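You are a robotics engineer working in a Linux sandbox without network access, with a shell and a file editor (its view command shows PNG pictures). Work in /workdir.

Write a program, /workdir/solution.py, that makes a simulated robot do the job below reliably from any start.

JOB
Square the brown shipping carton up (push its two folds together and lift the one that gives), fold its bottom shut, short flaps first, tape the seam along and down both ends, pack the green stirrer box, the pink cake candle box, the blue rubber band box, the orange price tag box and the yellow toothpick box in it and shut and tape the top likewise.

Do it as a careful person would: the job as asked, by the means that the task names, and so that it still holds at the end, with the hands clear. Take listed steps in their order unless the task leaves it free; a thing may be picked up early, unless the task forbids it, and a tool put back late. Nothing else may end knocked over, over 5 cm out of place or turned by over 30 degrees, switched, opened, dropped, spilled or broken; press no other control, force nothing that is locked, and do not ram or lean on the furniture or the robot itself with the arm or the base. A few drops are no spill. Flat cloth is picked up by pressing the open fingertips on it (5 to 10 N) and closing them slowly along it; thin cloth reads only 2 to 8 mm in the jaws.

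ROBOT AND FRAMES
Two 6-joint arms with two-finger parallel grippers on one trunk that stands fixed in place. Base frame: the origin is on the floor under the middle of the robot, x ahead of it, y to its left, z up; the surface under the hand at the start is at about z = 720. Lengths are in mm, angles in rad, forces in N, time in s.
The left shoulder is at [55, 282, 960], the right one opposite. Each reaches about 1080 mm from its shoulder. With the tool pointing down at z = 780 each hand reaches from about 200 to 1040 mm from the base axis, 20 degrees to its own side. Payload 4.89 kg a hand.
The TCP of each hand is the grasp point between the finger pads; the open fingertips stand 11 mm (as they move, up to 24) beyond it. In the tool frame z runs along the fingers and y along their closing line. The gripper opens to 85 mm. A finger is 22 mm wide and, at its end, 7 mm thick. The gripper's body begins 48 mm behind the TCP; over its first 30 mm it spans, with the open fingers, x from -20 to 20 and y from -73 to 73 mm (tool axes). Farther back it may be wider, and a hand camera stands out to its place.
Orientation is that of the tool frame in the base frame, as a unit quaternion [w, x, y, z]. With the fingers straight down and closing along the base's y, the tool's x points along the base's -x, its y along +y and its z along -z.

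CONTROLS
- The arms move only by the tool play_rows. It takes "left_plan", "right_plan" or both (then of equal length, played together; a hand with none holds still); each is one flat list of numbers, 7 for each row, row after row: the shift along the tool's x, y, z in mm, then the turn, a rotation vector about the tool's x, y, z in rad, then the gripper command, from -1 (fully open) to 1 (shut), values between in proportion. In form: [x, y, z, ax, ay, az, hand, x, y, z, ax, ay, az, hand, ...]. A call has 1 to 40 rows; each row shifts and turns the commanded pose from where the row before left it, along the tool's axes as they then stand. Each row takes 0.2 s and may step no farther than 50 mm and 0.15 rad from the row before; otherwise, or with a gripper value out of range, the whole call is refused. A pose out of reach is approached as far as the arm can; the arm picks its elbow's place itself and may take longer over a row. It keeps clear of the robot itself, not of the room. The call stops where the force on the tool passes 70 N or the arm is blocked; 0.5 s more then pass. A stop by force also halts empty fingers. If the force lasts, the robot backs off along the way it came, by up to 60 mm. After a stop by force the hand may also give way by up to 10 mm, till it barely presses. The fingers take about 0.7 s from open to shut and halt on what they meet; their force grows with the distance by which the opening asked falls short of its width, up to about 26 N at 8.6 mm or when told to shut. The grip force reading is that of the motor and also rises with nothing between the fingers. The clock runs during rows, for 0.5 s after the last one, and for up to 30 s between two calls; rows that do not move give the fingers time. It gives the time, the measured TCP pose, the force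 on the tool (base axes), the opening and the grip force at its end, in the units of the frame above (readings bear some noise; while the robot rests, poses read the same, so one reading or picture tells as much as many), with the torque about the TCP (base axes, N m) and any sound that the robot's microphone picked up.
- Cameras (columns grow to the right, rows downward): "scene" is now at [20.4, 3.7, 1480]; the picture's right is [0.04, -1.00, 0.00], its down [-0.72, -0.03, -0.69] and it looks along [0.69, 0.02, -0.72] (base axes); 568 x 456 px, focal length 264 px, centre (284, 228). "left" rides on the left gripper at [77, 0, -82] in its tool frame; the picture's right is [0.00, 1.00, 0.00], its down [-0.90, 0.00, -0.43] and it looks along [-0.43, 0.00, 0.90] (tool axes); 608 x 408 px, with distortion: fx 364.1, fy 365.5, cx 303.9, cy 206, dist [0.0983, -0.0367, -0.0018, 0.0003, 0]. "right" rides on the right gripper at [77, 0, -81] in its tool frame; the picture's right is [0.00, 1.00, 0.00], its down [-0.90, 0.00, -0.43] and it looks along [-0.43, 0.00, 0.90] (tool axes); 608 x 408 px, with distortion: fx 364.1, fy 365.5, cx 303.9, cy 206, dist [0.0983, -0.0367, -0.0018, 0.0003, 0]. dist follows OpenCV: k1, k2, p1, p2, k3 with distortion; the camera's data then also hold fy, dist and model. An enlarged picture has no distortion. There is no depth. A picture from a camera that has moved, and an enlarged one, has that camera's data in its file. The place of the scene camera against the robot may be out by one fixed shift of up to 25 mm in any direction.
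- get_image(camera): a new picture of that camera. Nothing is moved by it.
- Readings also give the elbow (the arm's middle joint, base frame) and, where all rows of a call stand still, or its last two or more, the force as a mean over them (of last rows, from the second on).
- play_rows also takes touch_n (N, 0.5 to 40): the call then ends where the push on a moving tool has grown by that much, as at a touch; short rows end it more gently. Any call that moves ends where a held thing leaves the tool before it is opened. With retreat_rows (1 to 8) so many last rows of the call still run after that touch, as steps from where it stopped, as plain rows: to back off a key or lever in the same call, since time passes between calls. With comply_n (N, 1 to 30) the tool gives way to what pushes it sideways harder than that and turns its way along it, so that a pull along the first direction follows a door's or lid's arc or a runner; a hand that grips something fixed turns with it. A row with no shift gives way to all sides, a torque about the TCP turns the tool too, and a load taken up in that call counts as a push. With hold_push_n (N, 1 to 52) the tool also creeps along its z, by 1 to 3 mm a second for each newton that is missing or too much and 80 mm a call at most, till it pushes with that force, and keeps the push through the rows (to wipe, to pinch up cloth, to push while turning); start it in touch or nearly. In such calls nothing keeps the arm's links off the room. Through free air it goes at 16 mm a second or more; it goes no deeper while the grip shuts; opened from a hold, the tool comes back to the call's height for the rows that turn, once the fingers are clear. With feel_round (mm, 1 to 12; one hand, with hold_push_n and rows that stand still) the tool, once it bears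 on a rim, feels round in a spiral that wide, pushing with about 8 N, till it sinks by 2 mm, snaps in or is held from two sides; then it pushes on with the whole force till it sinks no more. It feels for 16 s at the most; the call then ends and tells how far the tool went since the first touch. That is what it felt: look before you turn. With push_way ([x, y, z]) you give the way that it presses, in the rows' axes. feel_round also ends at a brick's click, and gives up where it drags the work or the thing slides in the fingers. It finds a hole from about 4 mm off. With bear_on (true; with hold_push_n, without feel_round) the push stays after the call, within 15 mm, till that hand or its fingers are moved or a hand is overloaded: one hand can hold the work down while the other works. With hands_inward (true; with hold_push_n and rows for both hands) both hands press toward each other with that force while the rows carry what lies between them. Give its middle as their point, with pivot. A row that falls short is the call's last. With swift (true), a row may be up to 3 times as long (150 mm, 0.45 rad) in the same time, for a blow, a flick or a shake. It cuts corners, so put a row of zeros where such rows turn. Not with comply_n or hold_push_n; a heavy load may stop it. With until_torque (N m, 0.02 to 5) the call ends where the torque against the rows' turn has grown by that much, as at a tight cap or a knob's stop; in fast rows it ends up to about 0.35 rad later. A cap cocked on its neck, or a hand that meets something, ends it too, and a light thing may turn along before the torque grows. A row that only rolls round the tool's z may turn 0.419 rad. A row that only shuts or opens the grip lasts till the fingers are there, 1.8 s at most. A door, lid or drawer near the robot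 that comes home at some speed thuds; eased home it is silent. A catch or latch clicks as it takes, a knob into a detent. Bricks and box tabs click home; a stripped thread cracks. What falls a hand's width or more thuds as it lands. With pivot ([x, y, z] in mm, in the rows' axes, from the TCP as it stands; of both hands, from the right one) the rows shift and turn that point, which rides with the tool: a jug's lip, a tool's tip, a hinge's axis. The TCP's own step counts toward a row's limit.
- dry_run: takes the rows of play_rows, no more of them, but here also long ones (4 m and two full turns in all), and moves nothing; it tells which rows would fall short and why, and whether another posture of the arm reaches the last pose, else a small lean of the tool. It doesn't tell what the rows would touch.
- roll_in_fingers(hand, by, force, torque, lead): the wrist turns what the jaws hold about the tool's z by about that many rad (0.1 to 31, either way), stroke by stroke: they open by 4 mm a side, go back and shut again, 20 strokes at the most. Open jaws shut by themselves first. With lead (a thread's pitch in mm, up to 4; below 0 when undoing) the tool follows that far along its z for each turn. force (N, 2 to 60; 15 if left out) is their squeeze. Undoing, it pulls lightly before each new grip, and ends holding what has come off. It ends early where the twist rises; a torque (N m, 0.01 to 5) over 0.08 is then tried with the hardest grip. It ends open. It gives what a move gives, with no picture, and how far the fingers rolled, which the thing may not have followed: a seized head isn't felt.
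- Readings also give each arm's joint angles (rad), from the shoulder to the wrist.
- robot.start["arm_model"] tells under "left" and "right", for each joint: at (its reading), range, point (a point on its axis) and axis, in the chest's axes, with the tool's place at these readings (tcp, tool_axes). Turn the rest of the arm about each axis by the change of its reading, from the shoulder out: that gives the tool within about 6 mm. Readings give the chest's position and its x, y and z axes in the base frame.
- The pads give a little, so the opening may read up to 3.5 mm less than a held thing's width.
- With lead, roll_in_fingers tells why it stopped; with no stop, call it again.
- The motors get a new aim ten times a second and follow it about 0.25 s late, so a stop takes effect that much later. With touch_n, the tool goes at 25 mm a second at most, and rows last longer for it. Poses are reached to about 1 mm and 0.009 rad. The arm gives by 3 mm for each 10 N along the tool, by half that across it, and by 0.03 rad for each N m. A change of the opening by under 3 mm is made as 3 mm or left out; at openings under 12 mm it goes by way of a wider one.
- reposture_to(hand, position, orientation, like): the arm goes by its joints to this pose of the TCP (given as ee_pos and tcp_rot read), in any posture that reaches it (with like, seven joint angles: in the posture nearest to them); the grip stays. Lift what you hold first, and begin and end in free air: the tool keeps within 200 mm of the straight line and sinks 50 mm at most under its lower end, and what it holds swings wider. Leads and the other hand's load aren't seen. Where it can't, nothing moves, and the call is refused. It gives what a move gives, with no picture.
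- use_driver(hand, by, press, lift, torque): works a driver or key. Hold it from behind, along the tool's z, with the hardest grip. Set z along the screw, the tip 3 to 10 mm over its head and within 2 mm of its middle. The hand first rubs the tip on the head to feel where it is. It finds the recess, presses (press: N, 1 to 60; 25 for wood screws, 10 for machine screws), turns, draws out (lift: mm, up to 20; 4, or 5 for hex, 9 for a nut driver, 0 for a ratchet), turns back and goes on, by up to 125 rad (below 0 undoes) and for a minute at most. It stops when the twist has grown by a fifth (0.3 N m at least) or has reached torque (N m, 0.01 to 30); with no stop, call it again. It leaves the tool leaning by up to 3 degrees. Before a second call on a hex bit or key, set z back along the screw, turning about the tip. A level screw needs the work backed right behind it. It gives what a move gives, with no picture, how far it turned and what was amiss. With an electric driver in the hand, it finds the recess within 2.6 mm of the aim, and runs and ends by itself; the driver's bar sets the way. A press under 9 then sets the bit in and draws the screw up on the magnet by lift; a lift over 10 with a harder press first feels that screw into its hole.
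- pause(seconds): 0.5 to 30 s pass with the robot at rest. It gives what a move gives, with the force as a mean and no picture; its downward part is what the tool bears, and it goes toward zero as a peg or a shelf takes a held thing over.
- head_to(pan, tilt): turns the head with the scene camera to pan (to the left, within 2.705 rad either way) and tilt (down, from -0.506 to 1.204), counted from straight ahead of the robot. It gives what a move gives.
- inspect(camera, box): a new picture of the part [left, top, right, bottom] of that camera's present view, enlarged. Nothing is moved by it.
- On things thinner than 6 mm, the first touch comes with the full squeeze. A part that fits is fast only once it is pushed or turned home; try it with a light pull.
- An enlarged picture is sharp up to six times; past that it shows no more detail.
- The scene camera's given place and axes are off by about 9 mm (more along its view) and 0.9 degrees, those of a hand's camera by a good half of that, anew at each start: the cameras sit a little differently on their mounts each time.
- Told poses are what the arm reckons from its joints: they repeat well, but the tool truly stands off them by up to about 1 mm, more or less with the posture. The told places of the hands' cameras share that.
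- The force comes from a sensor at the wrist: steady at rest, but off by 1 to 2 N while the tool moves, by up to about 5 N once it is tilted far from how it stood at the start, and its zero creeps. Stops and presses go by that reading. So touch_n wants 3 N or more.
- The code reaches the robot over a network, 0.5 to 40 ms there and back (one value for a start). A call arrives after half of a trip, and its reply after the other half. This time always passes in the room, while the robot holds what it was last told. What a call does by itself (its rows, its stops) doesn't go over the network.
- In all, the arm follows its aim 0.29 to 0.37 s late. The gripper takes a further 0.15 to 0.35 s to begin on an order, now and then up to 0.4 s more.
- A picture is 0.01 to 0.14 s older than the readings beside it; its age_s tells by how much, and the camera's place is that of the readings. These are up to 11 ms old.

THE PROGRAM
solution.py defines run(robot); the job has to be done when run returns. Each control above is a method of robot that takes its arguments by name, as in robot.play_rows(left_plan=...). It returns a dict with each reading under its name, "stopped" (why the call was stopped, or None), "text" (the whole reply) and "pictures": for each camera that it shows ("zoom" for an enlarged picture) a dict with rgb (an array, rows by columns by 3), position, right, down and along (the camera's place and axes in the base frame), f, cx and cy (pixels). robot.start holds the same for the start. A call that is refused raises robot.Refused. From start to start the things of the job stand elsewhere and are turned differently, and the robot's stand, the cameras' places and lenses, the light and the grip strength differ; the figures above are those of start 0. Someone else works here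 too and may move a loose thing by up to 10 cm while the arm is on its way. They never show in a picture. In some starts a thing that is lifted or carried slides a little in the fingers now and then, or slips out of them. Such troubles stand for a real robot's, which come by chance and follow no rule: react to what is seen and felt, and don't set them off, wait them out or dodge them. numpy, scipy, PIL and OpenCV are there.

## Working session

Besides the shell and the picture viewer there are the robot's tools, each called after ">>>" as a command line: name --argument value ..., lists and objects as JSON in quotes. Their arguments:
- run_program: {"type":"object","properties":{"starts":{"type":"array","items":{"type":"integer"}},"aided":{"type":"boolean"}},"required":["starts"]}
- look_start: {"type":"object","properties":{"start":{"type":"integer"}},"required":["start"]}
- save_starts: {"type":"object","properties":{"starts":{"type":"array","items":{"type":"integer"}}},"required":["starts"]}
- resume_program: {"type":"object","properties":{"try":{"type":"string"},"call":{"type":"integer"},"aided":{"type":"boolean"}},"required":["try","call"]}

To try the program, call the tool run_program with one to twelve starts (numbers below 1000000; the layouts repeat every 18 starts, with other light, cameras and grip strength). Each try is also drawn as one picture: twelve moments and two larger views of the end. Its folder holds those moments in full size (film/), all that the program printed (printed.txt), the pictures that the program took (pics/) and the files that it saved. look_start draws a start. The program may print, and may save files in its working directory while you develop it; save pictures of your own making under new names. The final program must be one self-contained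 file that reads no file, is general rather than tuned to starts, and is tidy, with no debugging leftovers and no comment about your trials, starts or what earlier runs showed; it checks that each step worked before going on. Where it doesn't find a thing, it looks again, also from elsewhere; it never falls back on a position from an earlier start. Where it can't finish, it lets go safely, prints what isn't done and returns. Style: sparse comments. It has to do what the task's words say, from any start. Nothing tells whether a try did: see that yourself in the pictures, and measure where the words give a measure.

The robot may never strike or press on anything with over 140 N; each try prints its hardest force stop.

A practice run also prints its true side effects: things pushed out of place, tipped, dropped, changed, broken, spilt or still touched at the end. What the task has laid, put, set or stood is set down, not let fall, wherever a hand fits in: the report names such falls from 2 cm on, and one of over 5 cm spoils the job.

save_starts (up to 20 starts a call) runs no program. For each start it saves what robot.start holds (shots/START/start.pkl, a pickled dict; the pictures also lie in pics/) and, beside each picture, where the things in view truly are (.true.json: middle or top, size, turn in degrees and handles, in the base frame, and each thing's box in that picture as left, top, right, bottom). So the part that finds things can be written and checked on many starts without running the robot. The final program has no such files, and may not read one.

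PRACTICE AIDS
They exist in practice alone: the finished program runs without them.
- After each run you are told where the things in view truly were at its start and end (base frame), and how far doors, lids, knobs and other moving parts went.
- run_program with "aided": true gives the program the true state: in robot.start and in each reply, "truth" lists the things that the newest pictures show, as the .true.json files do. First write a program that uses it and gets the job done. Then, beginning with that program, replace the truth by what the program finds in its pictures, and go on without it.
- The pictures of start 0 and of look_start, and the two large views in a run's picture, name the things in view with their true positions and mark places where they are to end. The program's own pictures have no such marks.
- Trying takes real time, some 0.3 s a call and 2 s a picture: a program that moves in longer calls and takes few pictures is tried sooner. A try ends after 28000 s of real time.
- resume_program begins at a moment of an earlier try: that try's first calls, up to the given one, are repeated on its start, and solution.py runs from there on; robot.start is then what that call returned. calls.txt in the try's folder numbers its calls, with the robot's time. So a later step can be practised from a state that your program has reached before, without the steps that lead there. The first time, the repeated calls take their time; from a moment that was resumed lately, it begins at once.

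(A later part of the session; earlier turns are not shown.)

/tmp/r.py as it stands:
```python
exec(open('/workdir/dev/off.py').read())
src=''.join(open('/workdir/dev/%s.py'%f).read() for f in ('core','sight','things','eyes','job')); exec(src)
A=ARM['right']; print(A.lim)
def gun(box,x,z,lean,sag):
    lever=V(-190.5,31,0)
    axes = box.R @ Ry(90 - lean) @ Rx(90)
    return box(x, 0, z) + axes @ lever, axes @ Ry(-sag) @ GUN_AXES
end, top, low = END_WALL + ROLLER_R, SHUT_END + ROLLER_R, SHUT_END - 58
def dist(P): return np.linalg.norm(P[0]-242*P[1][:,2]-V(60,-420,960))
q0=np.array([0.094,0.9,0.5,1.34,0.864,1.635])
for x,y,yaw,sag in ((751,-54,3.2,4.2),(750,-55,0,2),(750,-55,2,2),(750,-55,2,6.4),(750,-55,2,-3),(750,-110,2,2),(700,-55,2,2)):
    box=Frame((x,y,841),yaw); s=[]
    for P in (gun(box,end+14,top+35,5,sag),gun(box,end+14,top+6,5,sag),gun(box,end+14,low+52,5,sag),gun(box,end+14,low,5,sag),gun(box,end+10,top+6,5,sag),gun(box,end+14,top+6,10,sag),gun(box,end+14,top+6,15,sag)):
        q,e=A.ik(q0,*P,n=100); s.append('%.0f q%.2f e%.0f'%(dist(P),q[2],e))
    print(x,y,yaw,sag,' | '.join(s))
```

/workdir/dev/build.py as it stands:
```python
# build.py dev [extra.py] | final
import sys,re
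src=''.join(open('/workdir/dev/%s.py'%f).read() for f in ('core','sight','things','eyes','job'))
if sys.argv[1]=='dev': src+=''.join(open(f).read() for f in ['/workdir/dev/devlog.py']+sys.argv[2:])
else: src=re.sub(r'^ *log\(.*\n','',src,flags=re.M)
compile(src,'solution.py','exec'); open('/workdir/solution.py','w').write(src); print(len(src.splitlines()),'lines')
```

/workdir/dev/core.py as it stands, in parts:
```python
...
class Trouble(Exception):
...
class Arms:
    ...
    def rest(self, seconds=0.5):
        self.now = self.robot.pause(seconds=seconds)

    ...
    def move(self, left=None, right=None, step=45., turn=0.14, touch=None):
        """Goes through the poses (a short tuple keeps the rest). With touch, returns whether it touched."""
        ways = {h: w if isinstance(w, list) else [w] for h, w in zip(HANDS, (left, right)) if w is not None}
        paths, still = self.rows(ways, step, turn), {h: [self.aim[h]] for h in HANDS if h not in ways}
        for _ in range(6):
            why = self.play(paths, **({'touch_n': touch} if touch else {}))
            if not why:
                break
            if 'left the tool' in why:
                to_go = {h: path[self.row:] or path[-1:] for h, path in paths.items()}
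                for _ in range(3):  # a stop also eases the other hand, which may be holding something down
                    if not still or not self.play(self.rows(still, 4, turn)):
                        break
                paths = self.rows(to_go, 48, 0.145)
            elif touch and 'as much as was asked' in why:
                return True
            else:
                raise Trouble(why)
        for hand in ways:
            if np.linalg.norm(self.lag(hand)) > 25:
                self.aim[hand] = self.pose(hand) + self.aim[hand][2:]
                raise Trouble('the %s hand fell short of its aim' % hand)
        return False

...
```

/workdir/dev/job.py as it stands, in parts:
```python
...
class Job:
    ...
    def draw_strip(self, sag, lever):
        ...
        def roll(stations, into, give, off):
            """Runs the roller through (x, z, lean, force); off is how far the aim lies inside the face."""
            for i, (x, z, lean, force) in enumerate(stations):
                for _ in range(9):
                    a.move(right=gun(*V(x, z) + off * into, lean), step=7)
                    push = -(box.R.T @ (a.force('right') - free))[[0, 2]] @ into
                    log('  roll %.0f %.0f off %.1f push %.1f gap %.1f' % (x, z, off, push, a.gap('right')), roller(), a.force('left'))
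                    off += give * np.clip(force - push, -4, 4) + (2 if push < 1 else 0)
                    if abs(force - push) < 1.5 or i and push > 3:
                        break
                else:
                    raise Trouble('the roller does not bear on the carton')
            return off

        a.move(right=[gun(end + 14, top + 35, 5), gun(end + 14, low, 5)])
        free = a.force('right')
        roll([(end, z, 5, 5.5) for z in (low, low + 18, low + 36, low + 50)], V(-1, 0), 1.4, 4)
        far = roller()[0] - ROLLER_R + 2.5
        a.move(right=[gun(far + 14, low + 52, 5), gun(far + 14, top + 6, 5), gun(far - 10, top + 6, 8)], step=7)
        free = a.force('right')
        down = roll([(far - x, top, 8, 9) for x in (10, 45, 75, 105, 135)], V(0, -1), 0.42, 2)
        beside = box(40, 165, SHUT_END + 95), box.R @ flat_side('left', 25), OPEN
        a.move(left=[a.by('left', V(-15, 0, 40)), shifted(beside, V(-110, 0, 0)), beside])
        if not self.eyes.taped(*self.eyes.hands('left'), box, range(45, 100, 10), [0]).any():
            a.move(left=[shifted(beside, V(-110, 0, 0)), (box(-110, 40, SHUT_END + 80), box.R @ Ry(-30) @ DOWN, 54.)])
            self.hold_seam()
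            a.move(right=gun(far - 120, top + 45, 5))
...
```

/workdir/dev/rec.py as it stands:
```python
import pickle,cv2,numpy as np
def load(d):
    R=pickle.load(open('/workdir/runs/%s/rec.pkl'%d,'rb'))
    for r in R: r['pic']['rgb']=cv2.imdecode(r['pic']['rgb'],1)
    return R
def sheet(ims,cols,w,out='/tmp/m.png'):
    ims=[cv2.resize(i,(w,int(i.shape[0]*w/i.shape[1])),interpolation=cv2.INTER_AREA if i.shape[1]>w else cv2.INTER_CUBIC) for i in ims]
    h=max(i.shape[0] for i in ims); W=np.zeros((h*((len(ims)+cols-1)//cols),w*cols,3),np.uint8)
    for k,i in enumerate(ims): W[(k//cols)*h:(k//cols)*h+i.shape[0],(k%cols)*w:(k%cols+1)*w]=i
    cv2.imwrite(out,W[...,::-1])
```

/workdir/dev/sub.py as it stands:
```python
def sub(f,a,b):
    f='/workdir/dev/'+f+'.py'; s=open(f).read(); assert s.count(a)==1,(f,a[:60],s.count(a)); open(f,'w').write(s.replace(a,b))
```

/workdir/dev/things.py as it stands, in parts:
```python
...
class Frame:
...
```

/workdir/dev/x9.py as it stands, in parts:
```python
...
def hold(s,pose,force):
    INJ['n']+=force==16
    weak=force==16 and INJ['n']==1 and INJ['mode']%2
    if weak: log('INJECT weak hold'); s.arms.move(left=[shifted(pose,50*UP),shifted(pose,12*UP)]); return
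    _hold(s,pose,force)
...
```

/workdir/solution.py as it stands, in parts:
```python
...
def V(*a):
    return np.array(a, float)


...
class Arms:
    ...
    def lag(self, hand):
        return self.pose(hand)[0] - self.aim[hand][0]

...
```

```bash
cd /workdir; cat dev/ends.py dev/ends2.py dev/off.py dev/kin.py; ls runs/057_start3044; for d in runs/056_*; do echo == $d; tail -n 8 $d/log.txt | cut -c1-220; done
```

```text
# montage of the last zoom pictures of a run
import sys,glob,cv2,numpy as np,pickle,os
exec(open('/workdir/dev/rec.py').read())
ims=[]
for d in sorted(glob.glob('/workdir/runs/%s_*'%sys.argv[1])):
    f=cv2.imread(d+'/film.png'); a=f[600:,:640]
    z=sorted(glob.glob(d+'/pics/*_zoom.png'))
    im=cv2.imread(z[-1])[...,::-1].copy(); im=cv2.resize(im,(320,int(320*im.shape[0]/im.shape[1])),interpolation=cv2.INTER_AREA)
    cv2.putText(im,d.split('start')[1],(4,16),0,0.5,(255,255,0),1); ims.append(im)
sheet(ims,4,300)
# montages: far end (last left-hand picture), final film frame
import sys,glob,cv2,numpy as np
def mont(ims,cols,w,out):
    ims=[cv2.resize(i,(w,int(w*i.shape[0]/i.shape[1])),interpolation=cv2.INTER_AREA) for i in ims]
    h=max(i.shape[0] for i in ims); rows=[]
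    ims=[np.pad(i,((0,h-i.shape[0]),(0,0),(0,0))) for i in ims]
    while len(ims)%cols: ims.append(np.zeros_like(ims[0]))
    cv2.imwrite(out,np.vstack([np.hstack(ims[i:i+cols]) for i in range(0,len(ims),cols)]))
far,end=[],[]
for d in sorted(glob.glob('/workdir/runs/%s_*'%sys.argv[1])):
    n=d.split('start')[1]
    im=cv2.imread(sorted(glob.glob(d+'/pics/*_left.png'))[-1]); cv2.putText(im,n,(4,30),0,1,(0,255,255),2); far.append(im)
    im=cv2.imread(sorted(glob.glob(d+'/film/*.png'))[-1]); cv2.putText(im,n,(4,30),0,1,(0,255,255),2); end.append(im)
mont(far,4,280,'/tmp/far.png'); mont(end,4,340,'/tmp/end.png')
inside=[]
for d in sorted(glob.glob('/workdir/runs/%s_*'%sys.argv[1])):
    names=sorted(glob.glob(d+'/pics/*.png'))
    kinds=[p.split('_')[-1][:-4] for p in names]; nums=[int(p.split('/')[-1].split('_')[0]) for p in names]
    i=max(i for i in range(len(names)-1) if kinds[i]=='left' and kinds[i+1]=='right' and nums[i+1]==nums[i]+1)
    j=max(j for j in range(i) if kinds[j]!='zoom')
    im=cv2.imread(names[j]); cv2.putText(im,d.split('start')[1],(4,30),0,1,(0,255,255),2); inside.append(im)
mont(inside,4,320,'/tmp/inside.png')
import pickle,sys
exec(open('/workdir/dev/base.py').read()); exec(open('/workdir/dev/kin.py').read())
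S0=pickle.load(open('/workdir/shots/0/start.pkl','rb'))
ARM={h:Arm(S0['arm_model'][h],np.array(S0['chest position'])) for h in HANDS}
Q0={h:ARM[h].q0.copy() for h in HANDS}
class Arm:
    def __init__(s,model,chest):
        k=[0,1,3,4,5,6]
        s.q0=np.array(model['at'])[k]; s.lim=np.array(model['range'])[k]
        s.pt=np.array(model['point'])[k]+chest; s.ax=np.array(model['axis'])[k]
        s.ax/=np.linalg.norm(s.ax,axis=1)[:,None]
        s.tcp=np.array(model['tcp'])+chest; s.R0=Rot.from_matrix(np.array(model['tool_axes']).T).as_matrix()
    def fk(s,q):
        R=np.eye(3); t=np.zeros(3); pts=[]; axs=[]
        for p,a,d in zip(s.pt,s.ax,q-s.q0):
            pts.append(R@p+t); axs.append(R@a)
            M=cv2.Rodrigues(a*d)[0]; t=t+R@(p-M@p); R=R@M
        return R@s.tcp+t,R@s.R0,np.array(pts),np.array(axs)
    def ik(s,q,p,R,n=30):
        q=np.array(q,float)
        for _ in range(n):
            p1,R1,pts,axs=s.fk(q)
            e=np.r_[p-p1,300*Rot.from_matrix(R@R1.T).as_rotvec()]
            if np.linalg.norm(e)<0.05: break
            J=np.vstack([np.cross(axs,p1-pts).T,300*axs.T])
            d=np.linalg.solve(J.T@J+25*np.eye(6),J.T@e)
            q+=d/max(1,np.abs(d).max()/0.4)
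        return q,np.linalg.norm(e)
    def follow(s,q,poses,show=True):
        p,R=s.fk(q)[:2]; out=[]
        for P in poses:
            P=(np.array(P[0],float),P[1]); w=Rot.from_matrix(R.T@P[1]).as_rotvec(); n=int(max(np.linalg.norm(P[0]-p)/30,np.linalg.norm(w)/0.1))+1
            worst=0; mar=9; step=0
            for i in range(1,n+1):
                q1,e=s.ik(q,p+(P[0]-p)*i/n,R@Rot.from_rotvec(w*i/n).as_matrix()); step=max(step,np.abs(q1-q).max()); q=q1
                worst=max(worst,e); mar=min(mar,(q-s.lim[:,0]).min(),(s.lim[:,1]-q).min())
            p,R=P[:2]; out.append((q,worst,mar,step))
            if show:
                pts=s.fk(q)[2]
                print('  q',np.round(q,2).tolist(),'err %.1f margin %.2f step %.2f'%(worst,mar,step),'w1',pts[3].astype(int),'w2',pts[4].astype(int))
        return q if show else out
calls.txt
film
film.png
printed.txt
solution.py
== runs/056_start3006
681 STOP stopped in row 3 (left hand): the held thing left the tool; the comman ['left'] [-2.6  1.2  0.6] [ 1.  -0.1 -3.7]
685 carton [690.3 -48.7  -3.4   3.5] 0.86
685 tape 0.73 0.70
685 tape 0.86 0.85
690 tape 0.51 0.49
700 STOP stopped in row 12 (right hand): the force on the tool changed by as mu ['right'] [-1.8  1.4  0.8] [ 1.8  1.  -1.9]
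700 gun down [ 0.1 -0.8 -1.4] [ 1.8  1.  -1.9]
707 gun at [ 764.2 -495.5  749. ] -7.9
== runs/056_start3025
    ~~~~~~^^^^^^^^^^^^^^^^^^^^^^^^^^^^^^^^^^^^^^^^^^^^^^^^^^^^^^^^^^^
  File "solution.py", line 169, in move
    raise Trouble('the %s hand fell short of its aim' % hand)
<run_path>.Trouble: the right hand fell short of its aim

254 STOP stopped in row 1 (left hand): the held thing left the tool; the comman ['left'] [-0.1 -0.8  0.1] [-1.3 -0.4 -5.6]
266 STOP stopped in row 11 (right hand): the force on the tool changed by as mu ['right'] [-0.4 -1.3 -0.1] [-2.4 -0.4 -0.1]
266 gun down [ 0.3  0.3 -0.1] [-2.4 -0.4 -0.1]
== runs/056_start3044
    ~~~~~~^^^^^^^^^^^^^^^^^^^^^^^^^^^^^^^^^^^^^^^^^^^^^^^^^^^^^^^^^^^
  File "solution.py", line 169, in move
    raise Trouble('the %s hand fell short of its aim' % hand)
<run_path>.Trouble: the right hand fell short of its aim

262 STOP stopped in row 4 (left hand): the held thing left the tool; the comman ['left'] [1.5 0.1 1.2] [ 0.7  1.  -4.3]
272 STOP stopped in row 9 (right hand): the force on the tool changed by as muc ['right'] [2.1 1.  1.8] [-1.1 -0.5 -3.3]
272 gun down [-0.4 -0.1  4.1] [-1.1 -0.5 -3.3]
== runs/056_start3064
632 STOP stopped in row 3 (left hand): the held thing left the tool; the comman ['left'] [-0.5 -0.7  0. ] [ 1.1  0.2 -2.8]
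636 carton [ 750.2 -118.4   -3.4    3.5] 0.87
636 tape 0.73 0.69
636 tape 0.85 0.83
641 tape 0.40 0.37
652 STOP stopped in row 12 (right hand): the force on the tool changed by as mu ['right'] [-0.7 -0.5  0.3] [2.4 0.2 0.2]
652 gun down [ 0.5 -1.  -1.8] [2.4 0.2 0.2]
659 gun at [ 853.2 -590.6  749. ] -7.1
== runs/056_start3087
    ~~~~~~^^^^^^^^^^^^^^^^^^^^^^^^^^^^^^^^^^^^^^^^^^^^^^^^^^^^^^^^^^^
  File "solution.py", line 169, in move
    raise Trouble('the %s hand fell short of its aim' % hand)
<run_path>.Trouble: the right hand fell short of its aim

267 STOP stopped in row 4 (left hand): the held thing left the tool; the comman ['left'] [-0.1  2.5 -1.2] [ 0.   0.3 -4.9]
277 STOP stopped in row 11 (right hand): the force on the tool changed by as mu ['right'] [-0.3  2.9 -0.4] [-0.2 -1.1 -3.3]
277 gun down [-1.1  0.  -1.7] [-0.2 -1.1 -3.3]
== runs/056_start3111
663 STOP stopped in row 3 (left hand): the held thing left the tool; the comman ['left'] [ 0.4  0.6 -0.4] [-1.6  2.5 -1.9]
667 carton [ 690.3 -120.1   -3.7    4.2] 0.87
667 tape 0.69 0.65
667 tape 0.80 0.77
672 tape 0.54 0.49
683 STOP stopped in row 11 (right hand): the force on the tool changed by as mu ['right'] [ 0.6  0.9 -0.1] [ 0.7  0.  -2. ]
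683 gun down [0.5 0.  0.9] [ 0.7  0.  -2. ]
689 gun at [ 768.9 -590.7  749. ] -6.9
```

```bash
cd /workdir; python3 dev/ends.py 048; python3 /tmp/r.py
```

```text
[[-3.   3. ]
 [-1.7  2. ]
 [ 0.   2.9]
 [-1.2  4.8]
 [-3.   3. ]
 [-3.1  3.1]]
751 -54 3.2 4.2 931 q-0.06 e19 | 920 q0.19 e0 | 912 q0.35 e0 | 896 q0.54 e0 | 916 q0.27 e0 | 889 q0.60 e0 | 858 q0.83 e0
750 -55 0 2 917 q0.27 e0 | 906 q0.43 e0 | 898 q0.52 e0 | 882 q0.66 e0 | 902 q0.47 e0 | 876 q0.71 e0 | 846 q0.90 e0
750 -55 2 2 923 q0.07 e0 | 912 q0.34 e0 | 904 q0.45 e0 | 888 q0.61 e0 | 908 q0.39 e0 | 882 q0.66 e0 | 852 q0.87 e0
750 -55 2 6.4 929 q-0.06 e14 | 918 q0.23 e0 | 910 q0.38 e0 | 894 q0.56 e0 | 915 q0.30 e0 | 888 q0.61 e0 | 856 q0.84 e0
750 -55 2 -3 916 q0.28 e0 | 905 q0.43 e0 | 898 q0.52 e0 | 883 q0.66 e0 | 902 q0.47 e0 | 877 q0.70 e0 | 847 q0.90 e0
750 -110 2 2 912 q0.30 e0 | 901 q0.45 e0 | 893 q0.54 e0 | 877 q0.69 e0 | 898 q0.49 e0 | 871 q0.73 e0 | 840 q0.93 e0
700 -55 2 2 878 q0.67 e0 | 867 q0.75 e0 | 858 q0.81 e0 | 842 q0.92 e0 | 863 q0.78 e0 | 837 q0.94 e0 | 807 q1.10 e0
```

View /tmp/m.png

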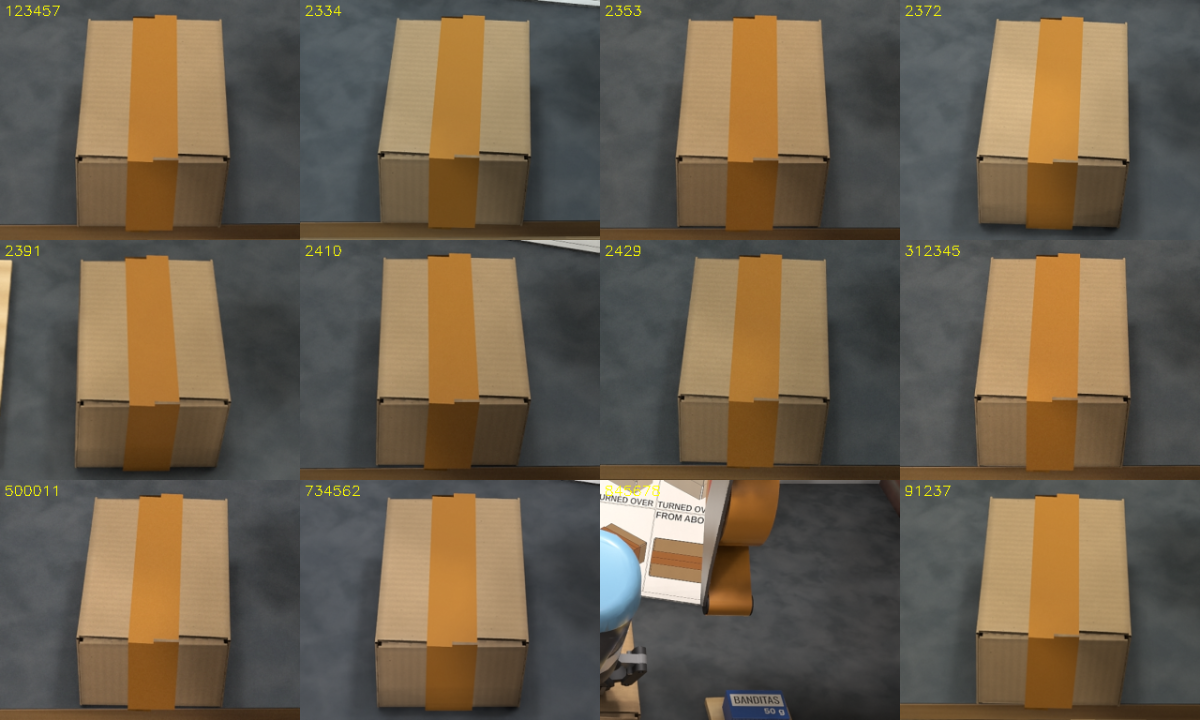

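```bash
cd /workdir; grep -h "  roll " runs/04[46]_*/log.txt runs/037_*/log.txt | awk '{print $6}' | sort -n | awk '{a[NR]=$1} END{print NR, a[1], a[int(NR*0.01)], a[int(NR*0.5)], a[int(NR*0.99)], a[NR]}'
python3 - <<'E'
exec(open('/workdir/dev/sub.py').read())
sub('job',"""                for _ in range(9):
                    a.move(right=gun(*V(x, z) + off * into, lean), step=7)""","""                for tries in range(9):
                    a.move(right=gun(*V(x, z) + off * into, lean), step=7)""")
sub('job',"""                        break
                else:
                    raise Trouble('the roller does not bear on the carton')
""","""                        break
                    if tries == 8 or off > 26:
                        raise Trouble('the roller does not bear on the carton')
""")
sub('job',"""a.move(right=[gun(end + 14, top + 35, 5), gun(end + 14, low, 5)])""","""a.move(right=[gun(end + 14, top + 35, 15), gun(end + 14, low + 52, 9), gun(end + 14, low, 5)])""")
sub('job',"""gun(far + 14, low + 52, 5), gun(far + 14, top + 6, 5), gun(far - 10, top + 6, 8)""","""gun(far + 14, low + 52, 5), gun(far + 14, top + 6, 8), gun(far - 10, top + 6, 8)""")
sub('core',"""        for hand in ways:
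            if np.linalg.norm(self.lag(hand)) > 25:
                self.aim""","""        for hand in ways:
            if np.linalg.norm(self.lag(hand)) > 25:
                self.rest(1.5)
            if np.linalg.norm(self.lag(hand)) > 25:
                self.aim""")
E
cat > /tmp/r2.py <<'E'
exec(open('/tmp/r.py').read().split('for x,y,yaw')[0])
for x,y,yaw,sag in ((751,-54,3.2,4.2),(750,-55,0,2),(750,-55,2,6.4),(765,-55,3,6.4),(750,-110,2,2),(700,-55,2,2)):
    box=Frame((x,y,841),yaw); s=[]
    for P in (gun(box,end+14,top+35,15,sag),gun(box,end+14,low+52,9,sag),gun(box,end+14,low,5,sag),gun(box,end-2,low+50,5,sag),gun(box,end+2,low+52,5,sag),gun(box,end+2,top+6,8,sag)):
        q,e=A.ik(q0,*P,n=100); s.append('%.0f q%.2f e%.0f'%(dist(P),q[2],e))
    print(x,y,yaw,sag,' | '.join(s))
E
python3 /tmp/r2.py | tail -6; grep -n "def taped" -A25 dev/eyes.py
```

```text
1419 -2.6 -0.6 4.6 11.7 14.4
751 -54 3.2 4.2 870 q0.75 e0 | 887 q0.62 e0 | 896 q0.54 e0 | 896 q0.53 e0 | 901 q0.48 e0 | 891 q0.58 e0
750 -55 0 2 857 q0.84 e0 | 874 q0.72 e0 | 882 q0.66 e0 | 882 q0.65 e0 | 887 q0.62 e0 | 877 q0.69 e0
750 -55 2 6.4 868 q0.77 e0 | 885 q0.64 e0 | 894 q0.56 e0 | 895 q0.55 e0 | 899 q0.50 e0 | 889 q0.60 e0
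765 -55 3 6.4 884 q0.65 e0 | 902 q0.49 e0 | 910 q0.39 e0 | 911 q0.36 e0 | 915 q0.30 e0 | 905 q0.44 e0
750 -110 2 2 852 q0.86 e0 | 869 q0.75 e0 | 877 q0.69 e0 | 878 q0.67 e0 | 882 q0.64 e0 | 872 q0.71 e0
700 -55 2 2 819 q1.04 e0 | 835 q0.96 e0 | 842 q0.92 e0 | 843 q0.90 e0 | 847 q0.88 e0 | 838 q0.93 e0
249:    def taped(self, view, box, xs, zs):
250-        """Whether the seam is warmer in colour than the card on both sides of it, at each of these places (z from the top)."""
251-        ys = np.arange(-60, 61, 2)
252-        places = np.array([box.o + grid([x], ys, [SHUT_END + z]) @ box.R.T for x, z in product(xs, zs)])
253-        warmth = view.sample(view.warmth, view.project(places))
254-        zone = lambda middle, half: np.median(warmth[:, abs(ys - middle) < half], 1)
255-        lead = max((zone(y, 16) - np.maximum(zone(y - 38, 9), zone(y + 38, 9)) for y in range(-12, 13, 4)), key=np.mean)
256-        log('tape', '%.2f %.2f' % (np.median(lead), lead.min()))
257-        return lead > 0.12
```

```bash
cd /workdir; sed -i "s/weak=force==16 and INJ\['n'\]==1 and INJ\['mode'\]%2/weak=force==16 and INJ['n']==1/" dev/x9.py; python3 dev/build.py dev dev/x9.py
```

```text
1595 lines
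```

>>> run_program --starts '[3025,3044,3087,4008,4027,4036]'

```text
start 3025: the program ran to its end; ended at 733 s after 476 calls; force stops 0; side effects: none; picture: runs/058_start3025/film.png
truly, at the start (base frame, mm): brown shipping carton middle [808.0, -48.0, 722.0], turned -91.0 degrees; green stirrer box middle [722.0, 189.0, 747.0], turned -95.0 degrees; brown shipping carton inside top [764.0, -47.0, 793.0], turned -91.0 degrees; pink cake candle box middle [807.0, 184.0, 745.0], turned -89.0 degrees; blue rubber band box middle [836.0, -373.0, 749.0], turned -100.0 degrees; orange price tag box middle [950.0, 115.0, 746.0], turned 2.0 degrees; yellow toothpick box middle [747.0, -362.0, 747.0], turned -94.0 degrees; short goods board middle [795.0, -368.0, 726.0], turned -97.0 degrees; brown shipping carton right bottom flap middle [723.0, -222.0, 724.0], turned to -0.0 degrees (shut 90.0, open 0.0); brown shipping carton back bottom flap middle [719.0, -186.0, 731.0], turned to 0.0 degrees (shut 90.0, open 0.0); brown shipping carton right wall middle [805.0, -223.0, 724.0], turned to 2.0 degrees (shut 90.0, open 0.0); red tape gun middle [843.0, -517.0, 749.0], turned 3.0 degrees; brown shipping carton back wall middle [806.0, -188.0, 731.0], turned to 178.0 degrees (shut 90.0, open 0.0); brown shipping carton left bottom flap middle [727.0, -11.0, 728.0], turned to 0.0 degrees (shut 90.0, open 0.0); brown shipping carton right top flap middle [887.0, -225.0, 724.0], turned to -0.0 degrees (shut 90.0, open 0.0); brown shipping carton back top flap middle [892.0, -190.0, 731.0], turned to 0.0 degrees (shut 90.0, open 0.0)
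truly, at the end (base frame, mm): brown shipping carton middle [756.0, -33.0, 772.0], turned -4.0 degrees; green stirrer box middle [803.0, -108.0, 742.0], turned -94.0 degrees; brown shipping carton front top flap middle [753.0, -69.0, 823.0], turned to 90.3 degrees (shut 90.0, open 0.0); red tape gun middle [847.0, -529.0, 749.0], turned -7.0 degrees; brown shipping carton left top flap middle [683.0, -98.0, 819.0], turned to 90.0 degrees (shut 90.0, open 0.0); long goods board middle [846.0, 181.0, 730.0], turned -93.0 degrees; brown shipping carton right top flap middle [825.0, -111.0, 819.0], turned to 90.0 degrees (shut 90.0, open 0.0); brown shipping carton back top flap middle [754.0, -141.0, 823.0], turned to 90.2 degrees (shut 90.0, open 0.0); brown shipping carton front bottom flap middle [753.0, -69.0, 722.0], turned to 90.0 degrees (shut 90.0, open 0.0); short goods board middle [795.0, -368.0, 726.0], turned -97.0 degrees; brown shipping carton left wall middle [647.0, -97.0, 772.0], turned to 87.3 degrees (shut 90.0, open 0.0); brown shipping carton right wall middle [860.0, -113.0, 772.0], turned to 87.3 degrees (shut 90.0, open 0.0); rubber ball middle [971.0, 174.0, 754.0], turned -93.0 degrees; brown shipping carton back wall middle [752.0, -177.0, 772.0], turned to 92.7 degrees (shut 90.0, open 0.0)
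truly, parts that move: brown shipping carton right bottom flap turns from 90 (shut) to 0 (open) degrees: -0 at the start, -0 to 91.2 on the way, 89.7 at the end; brown shipping carton back bottom flap turns from 90 (shut) to 0 (open) degrees: 0 at the start, 0 to 90.4 on the way, 90 at the end; brown shipping carton right wall turns from 90 (shut) to 0 (open) degrees: 2 at the start, 2 to 134.8 on the way, 87.3 at the end; brown shipping carton back wall turns from 90 (shut) to 0 (open) degrees: 178 at the start, 45.2 to 178 on the way, 92.7 at the end; brown shipping carton left bottom flap turns from 90 (shut) to 0 (open) degrees: 0 at the start, 0 to 91.7 on the way, 89.7 at the end; brown shipping carton right top flap turns from 90 (shut) to 0 (open) degrees: -0 at the start, -0 to 92.6 on the way, 90 at the end; brown shipping carton back top flap turns from 90 (shut) to 0 (open) degrees: 0 at the start, -95.7 to 90.4 on the way, 90.2 at the end; brown shipping carton left wall turns from 90 (shut) to 0 (open) degrees: 2 at the start, 2 to 134.8 on the way, 87.3 at the end
The carton is packed, shut and taped.

start 3044: the program ran to its end; ended at 736 s after 478 calls; force stops 0; side effects: none; picture: runs/058_start3044/film.png
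truly, at the start (base frame, mm): brown shipping carton middle [763.0, 9.0, 722.0], turned -90.0 degrees; green stirrer box middle [623.0, 222.0, 747.0], turned -94.0 degrees; brown shipping carton inside top [718.0, 9.0, 793.0], turned -90.0 degrees; pink cake candle box middle [708.0, 219.0, 745.0], turned -88.0 degrees; blue rubber band box middle [718.0, -304.0, 749.0], turned -91.0 degrees; orange price tag box middle [862.0, 269.0, 746.0], turned 177.0 degrees; yellow toothpick box middle [628.0, -307.0, 747.0], turned -85.0 degrees; short goods board middle [676.0, -306.0, 726.0], turned -88.0 degrees; brown shipping carton right bottom flap middle [680.0, -166.0, 724.0], turned to -0.0 degrees (shut 90.0, open 0.0); red tape gun middle [760.0, -473.0, 749.0], turned 10.0 degrees; brown shipping carton back bottom flap middle [676.0, -131.0, 731.0], turned to 0.0 degrees (shut 90.0, open 0.0); brown shipping carton right wall middle [762.0, -166.0, 724.0], turned to 2.0 degrees (shut 90.0, open 0.0); brown shipping carton back wall middle [762.0, -131.0, 731.0], turned to 178.0 degrees (shut 90.0, open 0.0); long goods board middle [748.0, 217.0, 730.0], turned -92.0 degrees; brown shipping carton right top flap middle [845.0, -166.0, 724.0], turned to -0.0 degrees (shut 90.0, open 0.0); brown shipping carton back top flap middle [849.0, -131.0, 731.0], turned to 0.0 degrees (shut 90.0, open 0.0)
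truly, at the end (base frame, mm): brown shipping carton middle [697.0, 23.0, 772.0], turned -3.0 degrees; green stirrer box middle [744.0, -50.0, 742.0], turned -93.0 degrees; brown shipping carton front top flap middle [695.0, -12.0, 823.0], turned to 90.3 degrees (shut 90.0, open 0.0); long goods board middle [748.0, 217.0, 730.0], turned -92.0 degrees; red tape gun middle [766.0, -486.0, 749.0], turned -5.0 degrees; brown shipping carton left top flap middle [625.0, -43.0, 819.0], turned to 90.0 degrees (shut 90.0, open 0.0); brown shipping carton right top flap middle [768.0, -54.0, 819.0], turned to 90.0 degrees (shut 90.0, open 0.0); rubber ball middle [873.0, 212.0, 754.0], turned -92.0 degrees; brown shipping carton back top flap middle [698.0, -85.0, 823.0], turned to 90.2 degrees (shut 90.0, open 0.0); brown shipping carton left wall middle [590.0, -43.0, 772.0], turned to 87.3 degrees (shut 90.0, open 0.0); short goods board middle [676.0, -306.0, 726.0], turned -88.0 degrees; brown shipping carton right wall middle [803.0, -54.0, 772.0], turned to 87.3 degrees (shut 90.0, open 0.0); brown shipping carton left bottom flap middle [625.0, -43.0, 725.0], turned to 89.7 degrees (shut 90.0, open 0.0); brown shipping carton back wall middle [696.0, -121.0, 772.0], turned to 92.7 degrees (shut 90.0, open 0.0)
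truly, parts that move: brown shipping carton right bottom flap turns from 90 (shut) to 0 (open) degrees: -0 at the start, -0 to 91.8 on the way, 89.7 at the end; brown shipping carton back bottom flap turns from 90 (shut) to 0 (open) degrees: 0 at the start, 0 to 90.4 on the way, 90 at the end; brown shipping carton right wall turns from 90 (shut) to 0 (open) degrees: 2 at the start, 2 to 134.8 on the way, 87.3 at the end; brown shipping carton back wall turns from 90 (shut) to 0 (open) degrees: 178 at the start, 45.2 to 178 on the way, 92.7 at the end; brown shipping carton right top flap turns from 90 (shut) to 0 (open) degrees: -0 at the start, -0 to 90.9 on the way, 90 at the end; brown shipping carton back top flap turns from 90 (shut) to 0 (open) degrees: 0 at the start, -93.9 to 90.3 on the way, 90.2 at the end; brown shipping carton left bottom flap turns from 90 (shut) to 0 (open) degrees: 0 at the start, 0 to 91.9 on the way, 89.7 at the end; brown shipping carton left wall turns from 90 (shut) to 0 (open) degrees: 2 at the start, 2 to 134.8 on the way, 87.3 at the end
The carton is packed, shut and taped.

start 3087: the program ran to its end; ended at 736 s after 480 calls; force stops 0; side effects: none; picture: runs/058_start3087/film.png
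truly, at the start (base frame, mm): brown shipping carton middle [774.0, 13.0, 722.0], turned -83.0 degrees; green stirrer box middle [713.0, 224.0, 747.0], turned -96.0 degrees; brown shipping carton inside top [730.0, 7.0, 793.0], turned -83.0 degrees; pink cake candle box middle [810.0, 222.0, 745.0], turned -86.0 degrees; blue rubber band box middle [827.0, -320.0, 749.0], turned -97.0 degrees; orange price tag box middle [897.0, 172.0, 746.0], turned 52.0 degrees; yellow toothpick box middle [737.0, -314.0, 747.0], turned -91.0 degrees; short goods board middle [785.0, -317.0, 726.0], turned -94.0 degrees; long goods board middle [850.0, 222.0, 730.0], turned -90.0 degrees; brown shipping carton left bottom flap middle [688.0, 37.0, 728.0], turned to 0.0 degrees (shut 90.0, open 0.0); brown shipping carton right bottom flap middle [715.0, -171.0, 724.0], turned to -0.0 degrees (shut 90.0, open 0.0); brown shipping carton left wall middle [770.0, 48.0, 728.0], turned to 2.0 degrees (shut 90.0, open 0.0); brown shipping carton back bottom flap middle [706.0, -137.0, 731.0], turned to 0.0 degrees (shut 90.0, open 0.0); red tape gun middle [860.0, -490.0, 749.0], turned 15.0 degrees; brown shipping carton front bottom flap middle [689.0, 2.0, 722.0], turned to 0.0 degrees (shut 90.0, open 0.0); brown shipping carton right wall middle [796.0, -161.0, 724.0], turned to 2.0 degrees (shut 90.0, open 0.0)
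truly, at the end (base frame, mm): brown shipping carton middle [752.0, 16.0, 772.0], turned -2.0 degrees; green stirrer box middle [803.0, -58.0, 742.0], turned -92.0 degrees; brown shipping carton front top flap middle [751.0, -20.0, 823.0], turned to 90.3 degrees (shut 90.0, open 0.0); red tape gun middle [867.0, -505.0, 749.0], turned -1.0 degrees; brown shipping carton left top flap middle [682.0, -52.0, 819.0], turned to 90.0 degrees (shut 90.0, open 0.0); long goods board middle [850.0, 222.0, 730.0], turned -90.0 degrees; brown shipping carton right top flap middle [824.0, -60.0, 819.0], turned to 90.0 degrees (shut 90.0, open 0.0); brown shipping carton back top flap middle [755.0, -92.0, 823.0], turned to 90.1 degrees (shut 90.0, open 0.0); brown shipping carton front bottom flap middle [751.0, -20.0, 722.0], turned to 90.0 degrees (shut 90.0, open 0.0); brown shipping carton left wall middle [646.0, -53.0, 772.0], turned to 87.5 degrees (shut 90.0, open 0.0); brown shipping carton right wall middle [860.0, -59.0, 772.0], turned to 87.5 degrees (shut 90.0, open 0.0); short goods board middle [785.0, -317.0, 726.0], turned -94.0 degrees; rubber ball middle [975.0, 222.0, 754.0], turned -90.0 degrees; brown shipping carton left bottom flap middle [682.0, -52.0, 725.0], turned to 89.7 degrees (shut 90.0, open 0.0); brown shipping carton back wall middle [754.0, -128.0, 772.0], turned to 92.5 degrees (shut 90.0, open 0.0)
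truly, parts that move: brown shipping carton left bottom flap turns from 90 (shut) to 0 (open) degrees: 0 at the start, 0 to 93.2 on the way, 89.7 at the end; brown shipping carton right bottom flap turns from 90 (shut) to 0 (open) degrees: -0 at the start, -0 to 91.9 on the way, 89.7 at the end; brown shipping carton left wall turns from 90 (shut) to 0 (open) degrees: 2 at the start, 2 to 135 on the way, 87.5 at the end; brown shipping carton back bottom flap turns from 90 (shut) to 0 (open) degrees: 0 at the start, 0 to 90.4 on the way, 90 at the end; brown shipping carton front bottom flap turns from 90 (shut) to 0 (open) degrees: 0 at the start, 0 to 90.4 on the way, 90 at the end; brown shipping carton right wall turns from 90 (shut) to 0 (open) degrees: 2 at the start, 2 to 135 on the way, 87.5 at the end; brown shipping carton left top flap turns from 90 (shut) to 0 (open) degrees: 0 at the start, 0 to 91.1 on the way, 90 at the end; brown shipping carton back wall turns from 90 (shut) to 0 (open) degrees: 178 at the start, 45 to 178 on the way, 92.5 at the end
The carton is packed, shut and taped.

start 4008: the program ran to its end; ended at 709 s after 473 calls; force stops 0; side effects: none; picture: runs/058_start4008/film.png
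truly, at the start (base frame, mm): brown shipping carton middle [795.0, 8.0, 722.0], turned -72.0 degrees; green stirrer box middle [708.0, 220.0, 747.0], turned 69.0 degrees; brown shipping carton inside top [752.0, -5.0, 793.0], turned -72.0 degrees; pink cake candle box middle [810.0, 222.0, 745.0], turned -86.0 degrees; blue rubber band box middle [845.0, -316.0, 749.0], turned -91.0 degrees; orange price tag box middle [898.0, 199.0, 746.0], turned 126.0 degrees; yellow toothpick box middle [755.0, -320.0, 747.0], turned -85.0 degrees; brown shipping carton back bottom flap middle [755.0, -151.0, 731.0], turned to 0.0 degrees (shut 90.0, open 0.0); brown shipping carton right bottom flap middle [769.0, -184.0, 724.0], turned to -0.0 degrees (shut 90.0, open 0.0); brown shipping carton front bottom flap middle [713.0, -18.0, 722.0], turned to 0.0 degrees (shut 90.0, open 0.0); brown shipping carton left bottom flap middle [706.0, 17.0, 728.0], turned to 0.0 degrees (shut 90.0, open 0.0); short goods board middle [803.0, -318.0, 726.0], turned -88.0 degrees; brown shipping carton back wall middle [837.0, -125.0, 731.0], turned to 178.0 degrees (shut 90.0, open 0.0)
truly, at the end (base frame, mm): brown shipping carton middle [752.0, 15.0, 772.0], turned -4.0 degrees; green stirrer box middle [797.0, -60.0, 742.0], turned 87.0 degrees; brown shipping carton front top flap middle [749.0, -20.0, 823.0], turned to 90.3 degrees (shut 90.0, open 0.0); red tape gun middle [890.0, -498.0, 749.0], turned -2.0 degrees; brown shipping carton left top flap middle [679.0, -50.0, 819.0], turned to 90.0 degrees (shut 90.0, open 0.0); long goods board middle [850.0, 222.0, 730.0], turned -90.0 degrees; brown shipping carton right top flap middle [821.0, -63.0, 819.0], turned to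 90.0 degrees (shut 90.0, open 0.0); brown shipping carton back top flap middle [751.0, -93.0, 823.0], turned to 90.1 degrees (shut 90.0, open 0.0); brown shipping carton front bottom flap middle [749.0, -20.0, 722.0], turned to 90.0 degrees (shut 90.0, open 0.0); brown shipping carton left wall middle [643.0, -50.0, 772.0], turned to 87.3 degrees (shut 90.0, open 0.0); short goods board middle [803.0, -318.0, 726.0], turned -88.0 degrees; brown shipping carton right wall middle [857.0, -64.0, 772.0], turned to 87.3 degrees (shut 90.0, open 0.0); rubber ball middle [975.0, 222.0, 754.0], turned -90.0 degrees; brown shipping carton left bottom flap middle [679.0, -50.0, 725.0], turned to 89.7 degrees (shut 90.0, open 0.0); brown shipping carton back wall middle [748.0, -128.0, 772.0], turned to 92.7 degrees (shut 90.0, open 0.0)
truly, parts that move: brown shipping carton back bottom flap turns from 90 (shut) to 0 (open) degrees: 0 at the start, 0 to 90.4 on the way, 90 at the end; brown shipping carton right bottom flap turns from 90 (shut) to 0 (open) degrees: -0 at the start, -0 to 91.9 on the way, 89.7 at the end; brown shipping carton front bottom flap turns from 90 (shut) to 0 (open) degrees: 0 at the start, 0 to 90.3 on the way, 90 at the end; brown shipping carton left bottom flap turns from 90 (shut) to 0 (open) degrees: 0 at the start, 0 to 91.8 on the way, 89.7 at the end; brown shipping carton back wall turns from 90 (shut) to 0 (open) degrees: 178 at the start, 45.1 to 178 on the way, 92.7 at the end; brown shipping carton left wall turns from 90 (shut) to 0 (open) degrees: 2 at the start, 2 to 134.9 on the way, 87.3 at the end; brown shipping carton left top flap turns from 90 (shut) to 0 (open) degrees: 0 at the start, 0 to 90 on the way, 90 at the end; brown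 shipping carton right wall turns from 90 (shut) to 0 (open) degrees: 2 at the start, 2 to 134.9 on the way, 87.3 at the end
The carton is packed, shut and taped.

start 4027: the program ran to its end; ended at 7 s after 6 calls; force stops 0; side effects: none; picture: runs/058_start4027/film.png
truly, at the start (base frame, mm): brown shipping carton middle [792.0, 17.0, 722.0], turned -99.0 degrees; green stirrer box middle [725.0, 222.0, 747.0], turned -92.0 degrees; brown shipping carton inside top [748.0, 24.0, 793.0], turned -99.0 degrees; pink cake candle box middle [810.0, 222.0, 745.0], turned -86.0 degrees; blue rubber band box middle [840.0, -330.0, 749.0], turned -95.0 degrees; orange price tag box middle [897.0, 265.0, 746.0], turned -80.0 degrees; yellow toothpick box middle [750.0, -327.0, 747.0], turned -89.0 degrees; long goods board middle [850.0, 222.0, 730.0], turned -90.0 degrees; brown shipping carton left bottom flap middle [716.0, 65.0, 728.0], turned to 0.0 degrees (shut 90.0, open 0.0)
truly, at the end (base frame, mm): brown shipping carton middle [792.0, 17.0, 722.0], turned -99.0 degrees; green stirrer box middle [725.0, 222.0, 747.0], turned -92.0 degrees; brown shipping carton inside top [748.0, 24.0, 793.0], turned -99.0 degrees; pink cake candle box middle [810.0, 222.0, 745.0], turned -86.0 degrees; blue rubber band box middle [840.0, -330.0, 749.0], turned -95.0 degrees; orange price tag box middle [897.0, 265.0, 746.0], turned -80.0 degrees; yellow toothpick box middle [750.0, -327.0, 747.0], turned -89.0 degrees
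truly, parts that move: brown shipping carton left bottom flap turns from 90 (shut) to 0 (open) degrees: 0 at the start, 0 to 0 on the way, 0 at the end; brown shipping carton right bottom flap turns from 90 (shut) to 0 (open) degrees: -0 at the start, -0 to -0 on the way, -0 at the end
Stopped: stopped in row 11 (right hand): the arm was blocked; the commanded pose is now the measured one. Not done: find the things, square the carton up, stand it bottom up, shut the bottom, tape the bottom, turn it over, pack the goods, shut the top, tape the top, put the tape gun back.

start 4036: the program ran to its end; ended at 729 s after 487 calls; force stops 0; side effects: none; picture: runs/058_start4036/film.png
truly, at the start (base frame, mm): brown shipping carton middle [849.0, -99.0, 722.0], turned -93.0 degrees; green stirrer box middle [709.0, 123.0, 747.0], turned -94.0 degrees; brown shipping carton inside top [805.0, -96.0, 793.0], turned -93.0 degrees; pink cake candle box middle [794.0, 120.0, 745.0], turned -88.0 degrees; blue rubber band box middle [828.0, -400.0, 749.0], turned -95.0 degrees; orange price tag box middle [875.0, 71.0, 746.0], turned -115.0 degrees; yellow toothpick box middle [739.0, -396.0, 747.0], turned -89.0 degrees; brown shipping carton right bottom flap middle [756.0, -269.0, 724.0], turned to -0.0 degrees (shut 90.0, open 0.0); brown shipping carton back bottom flap middle [754.0, -234.0, 731.0], turned to 0.0 degrees (shut 90.0, open 0.0); short goods board middle [787.0, -398.0, 726.0], turned -92.0 degrees; long goods board middle [834.0, 118.0, 730.0], turned -92.0 degrees; brown shipping carton back wall middle [841.0, -239.0, 731.0], turned to 178.0 degrees (shut 90.0, open 0.0); brown shipping carton front bottom flap middle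 [763.0, -94.0, 722.0], turned to 0.0 degrees (shut 90.0, open 0.0); brown shipping carton left bottom flap middle [769.0, -59.0, 728.0], turned to 0.0 degrees (shut 90.0, open 0.0); rubber ball middle [959.0, 114.0, 754.0], turned -92.0 degrees
truly, at the end (base frame, mm): brown shipping carton middle [752.0, -46.0, 772.0], turned -2.0 degrees; brown shipping carton front top flap middle [751.0, -82.0, 823.0], turned to 90.3 degrees (shut 90.0, open 0.0); long goods board middle [834.0, 118.0, 730.0], turned -92.0 degrees; red tape gun middle [858.0, -588.0, 749.0], turned -7.0 degrees; brown shipping carton left top flap middle [681.0, -113.0, 819.0], turned to 90.0 degrees (shut 90.0, open 0.0); brown shipping carton right top flap middle [823.0, -122.0, 819.0], turned to 90.0 degrees (shut 90.0, open 0.0); brown shipping carton back top flap middle [754.0, -154.0, 823.0], turned to 90.1 degrees (shut 90.0, open 0.0); brown shipping carton front bottom flap middle [751.0, -82.0, 722.0], turned to 90.0 degrees (shut 90.0, open 0.0); rubber ball middle [959.0, 114.0, 754.0], turned -92.0 degrees; brown shipping carton left wall middle [646.0, -114.0, 772.0], turned to 87.3 degrees (shut 90.0, open 0.0); brown shipping carton right wall middle [859.0, -122.0, 772.0], turned to 87.3 degrees (shut 90.0, open 0.0); short goods board middle [787.0, -398.0, 726.0], turned -92.0 degrees; brown shipping carton left bottom flap middle [681.0, -113.0, 725.0], turned to 89.7 degrees (shut 90.0, open 0.0); brown shipping carton back wall middle [753.0, -190.0, 772.0], turned to 92.7 degrees (shut 90.0, open 0.0)
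truly, parts that move: brown shipping carton right bottom flap turns from 90 (shut) to 0 (open) degrees: -0 at the start, -0 to 92 on the way, 89.7 at the end; brown shipping carton back bottom flap turns from 90 (shut) to 0 (open) degrees: 0 at the start, 0 to 90.4 on the way, 90 at the end; brown shipping carton back wall turns from 90 (shut) to 0 (open) degrees: 178 at the start, 45.3 to 178 on the way, 92.7 at the end; brown shipping carton front bottom flap turns from 90 (shut) to 0 (open) degrees: 0 at the start, 0 to 90.3 on the way, 90 at the end; brown shipping carton left bottom flap turns from 90 (shut) to 0 (open) degrees: 0 at the start, 0 to 93.3 on the way, 89.7 at the end; brown shipping carton left wall turns from 90 (shut) to 0 (open) degrees: 2 at the start, 2 to 134.7 on the way, 87.3 at the end; brown shipping carton back top flap turns from 90 (shut) to 0 (open) degrees: 0 at the start, -96.7 to 90.3 on the way, 90.1 at the end; brown shipping carton right wall turns from 90 (shut) to 0 (open) degrees: 2 at the start, 2 to 134.7 on the way, 87.3 at the end
The carton is packed, shut and taped.
```

```bash
cd /workdir; cp dev/old/final_c.py solution.py; cat runs/058_start4027/log.txt | cut -c1-250; cat runs/058_start4027/calls.txt | cut -c1-400; ls runs/058_start4027/*
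```

```text
5 STOP stopped in row 11 (right hand): the arm was blocked; the commanded pos ['left', 'right'] [0.5 0.5 0. ] [-0.3 -1.5 -0.2]
Traceback (most recent call last):
  File "solution.py", line 1517, in run
    step()
    ~~~~^^
  File "solution.py", line 783, in survey
    self.clear()
    ~~~~~~~~~~^^
  File "solution.py", line 770, in clear
    self.arms.move(left=(V(660, 300, TABLE + 450), DOWN, OPEN), right=(V(660, -260, TABLE + 450), DOWN, OPEN))
    ~~~~~~~~~~~~~~^^^^^^^^^^^^^^^^^^^^^^^^^^^^^^^^^^^^^^^^^^^^^^^^^^^^^^^^^^^^^^^^^^^^^^^^^^^^^^^^^^^^^^^^^^^^
  File "solution.py", line 165, in move
    raise Trouble(why)
<run_path>.Trouble: stopped in row 11 (right hand): the arm was blocked; the commanded pose is now the measured one

1 1.1 s head_to
2 2.2 s pause
3 2.2 s get_image
4 5.1 s play_rows
5 6.1 s play_rows
6 7.2 s play_rows
runs/058_start4027/calls.txt
runs/058_start4027/film.png
runs/058_start4027/log.txt
runs/058_start4027/printed.txt
runs/058_start4027/rec.pkl
runs/058_start4027/solution.py

runs/058_start4027/film:
00_0s.png
01_0s.png
02_0s.png
03_2s.png
04_2s.png
05_2s.png
06_2s.png
07_2s.png
08_2s.png
09_7s.png
10_7s.png
11_7s.png

runs/058_start4027/pics:
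000_left.json
000_left.png
000_right.json
000_right.png
000_scene.json
000_scene.png
003_scene.json
003_scene.png
```

View /workdir/runs/058_start4027/film.png

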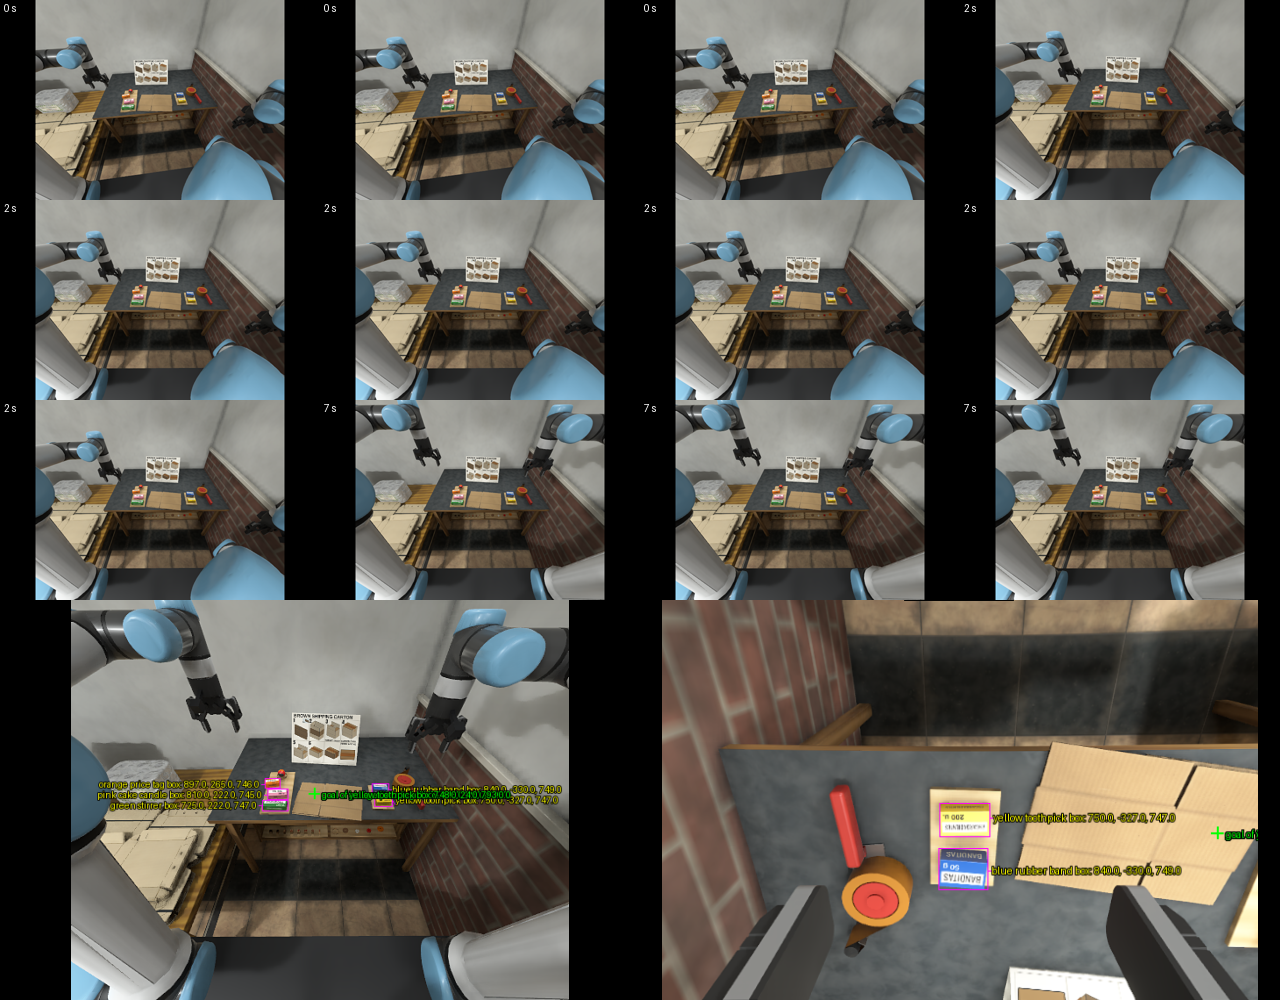

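>>> save_starts --starts '[4027]'

```text
shots/4027: start.pkl, pics/000_scene.true.json, pics/000_right.true.json, pics/000_left.true.json
```

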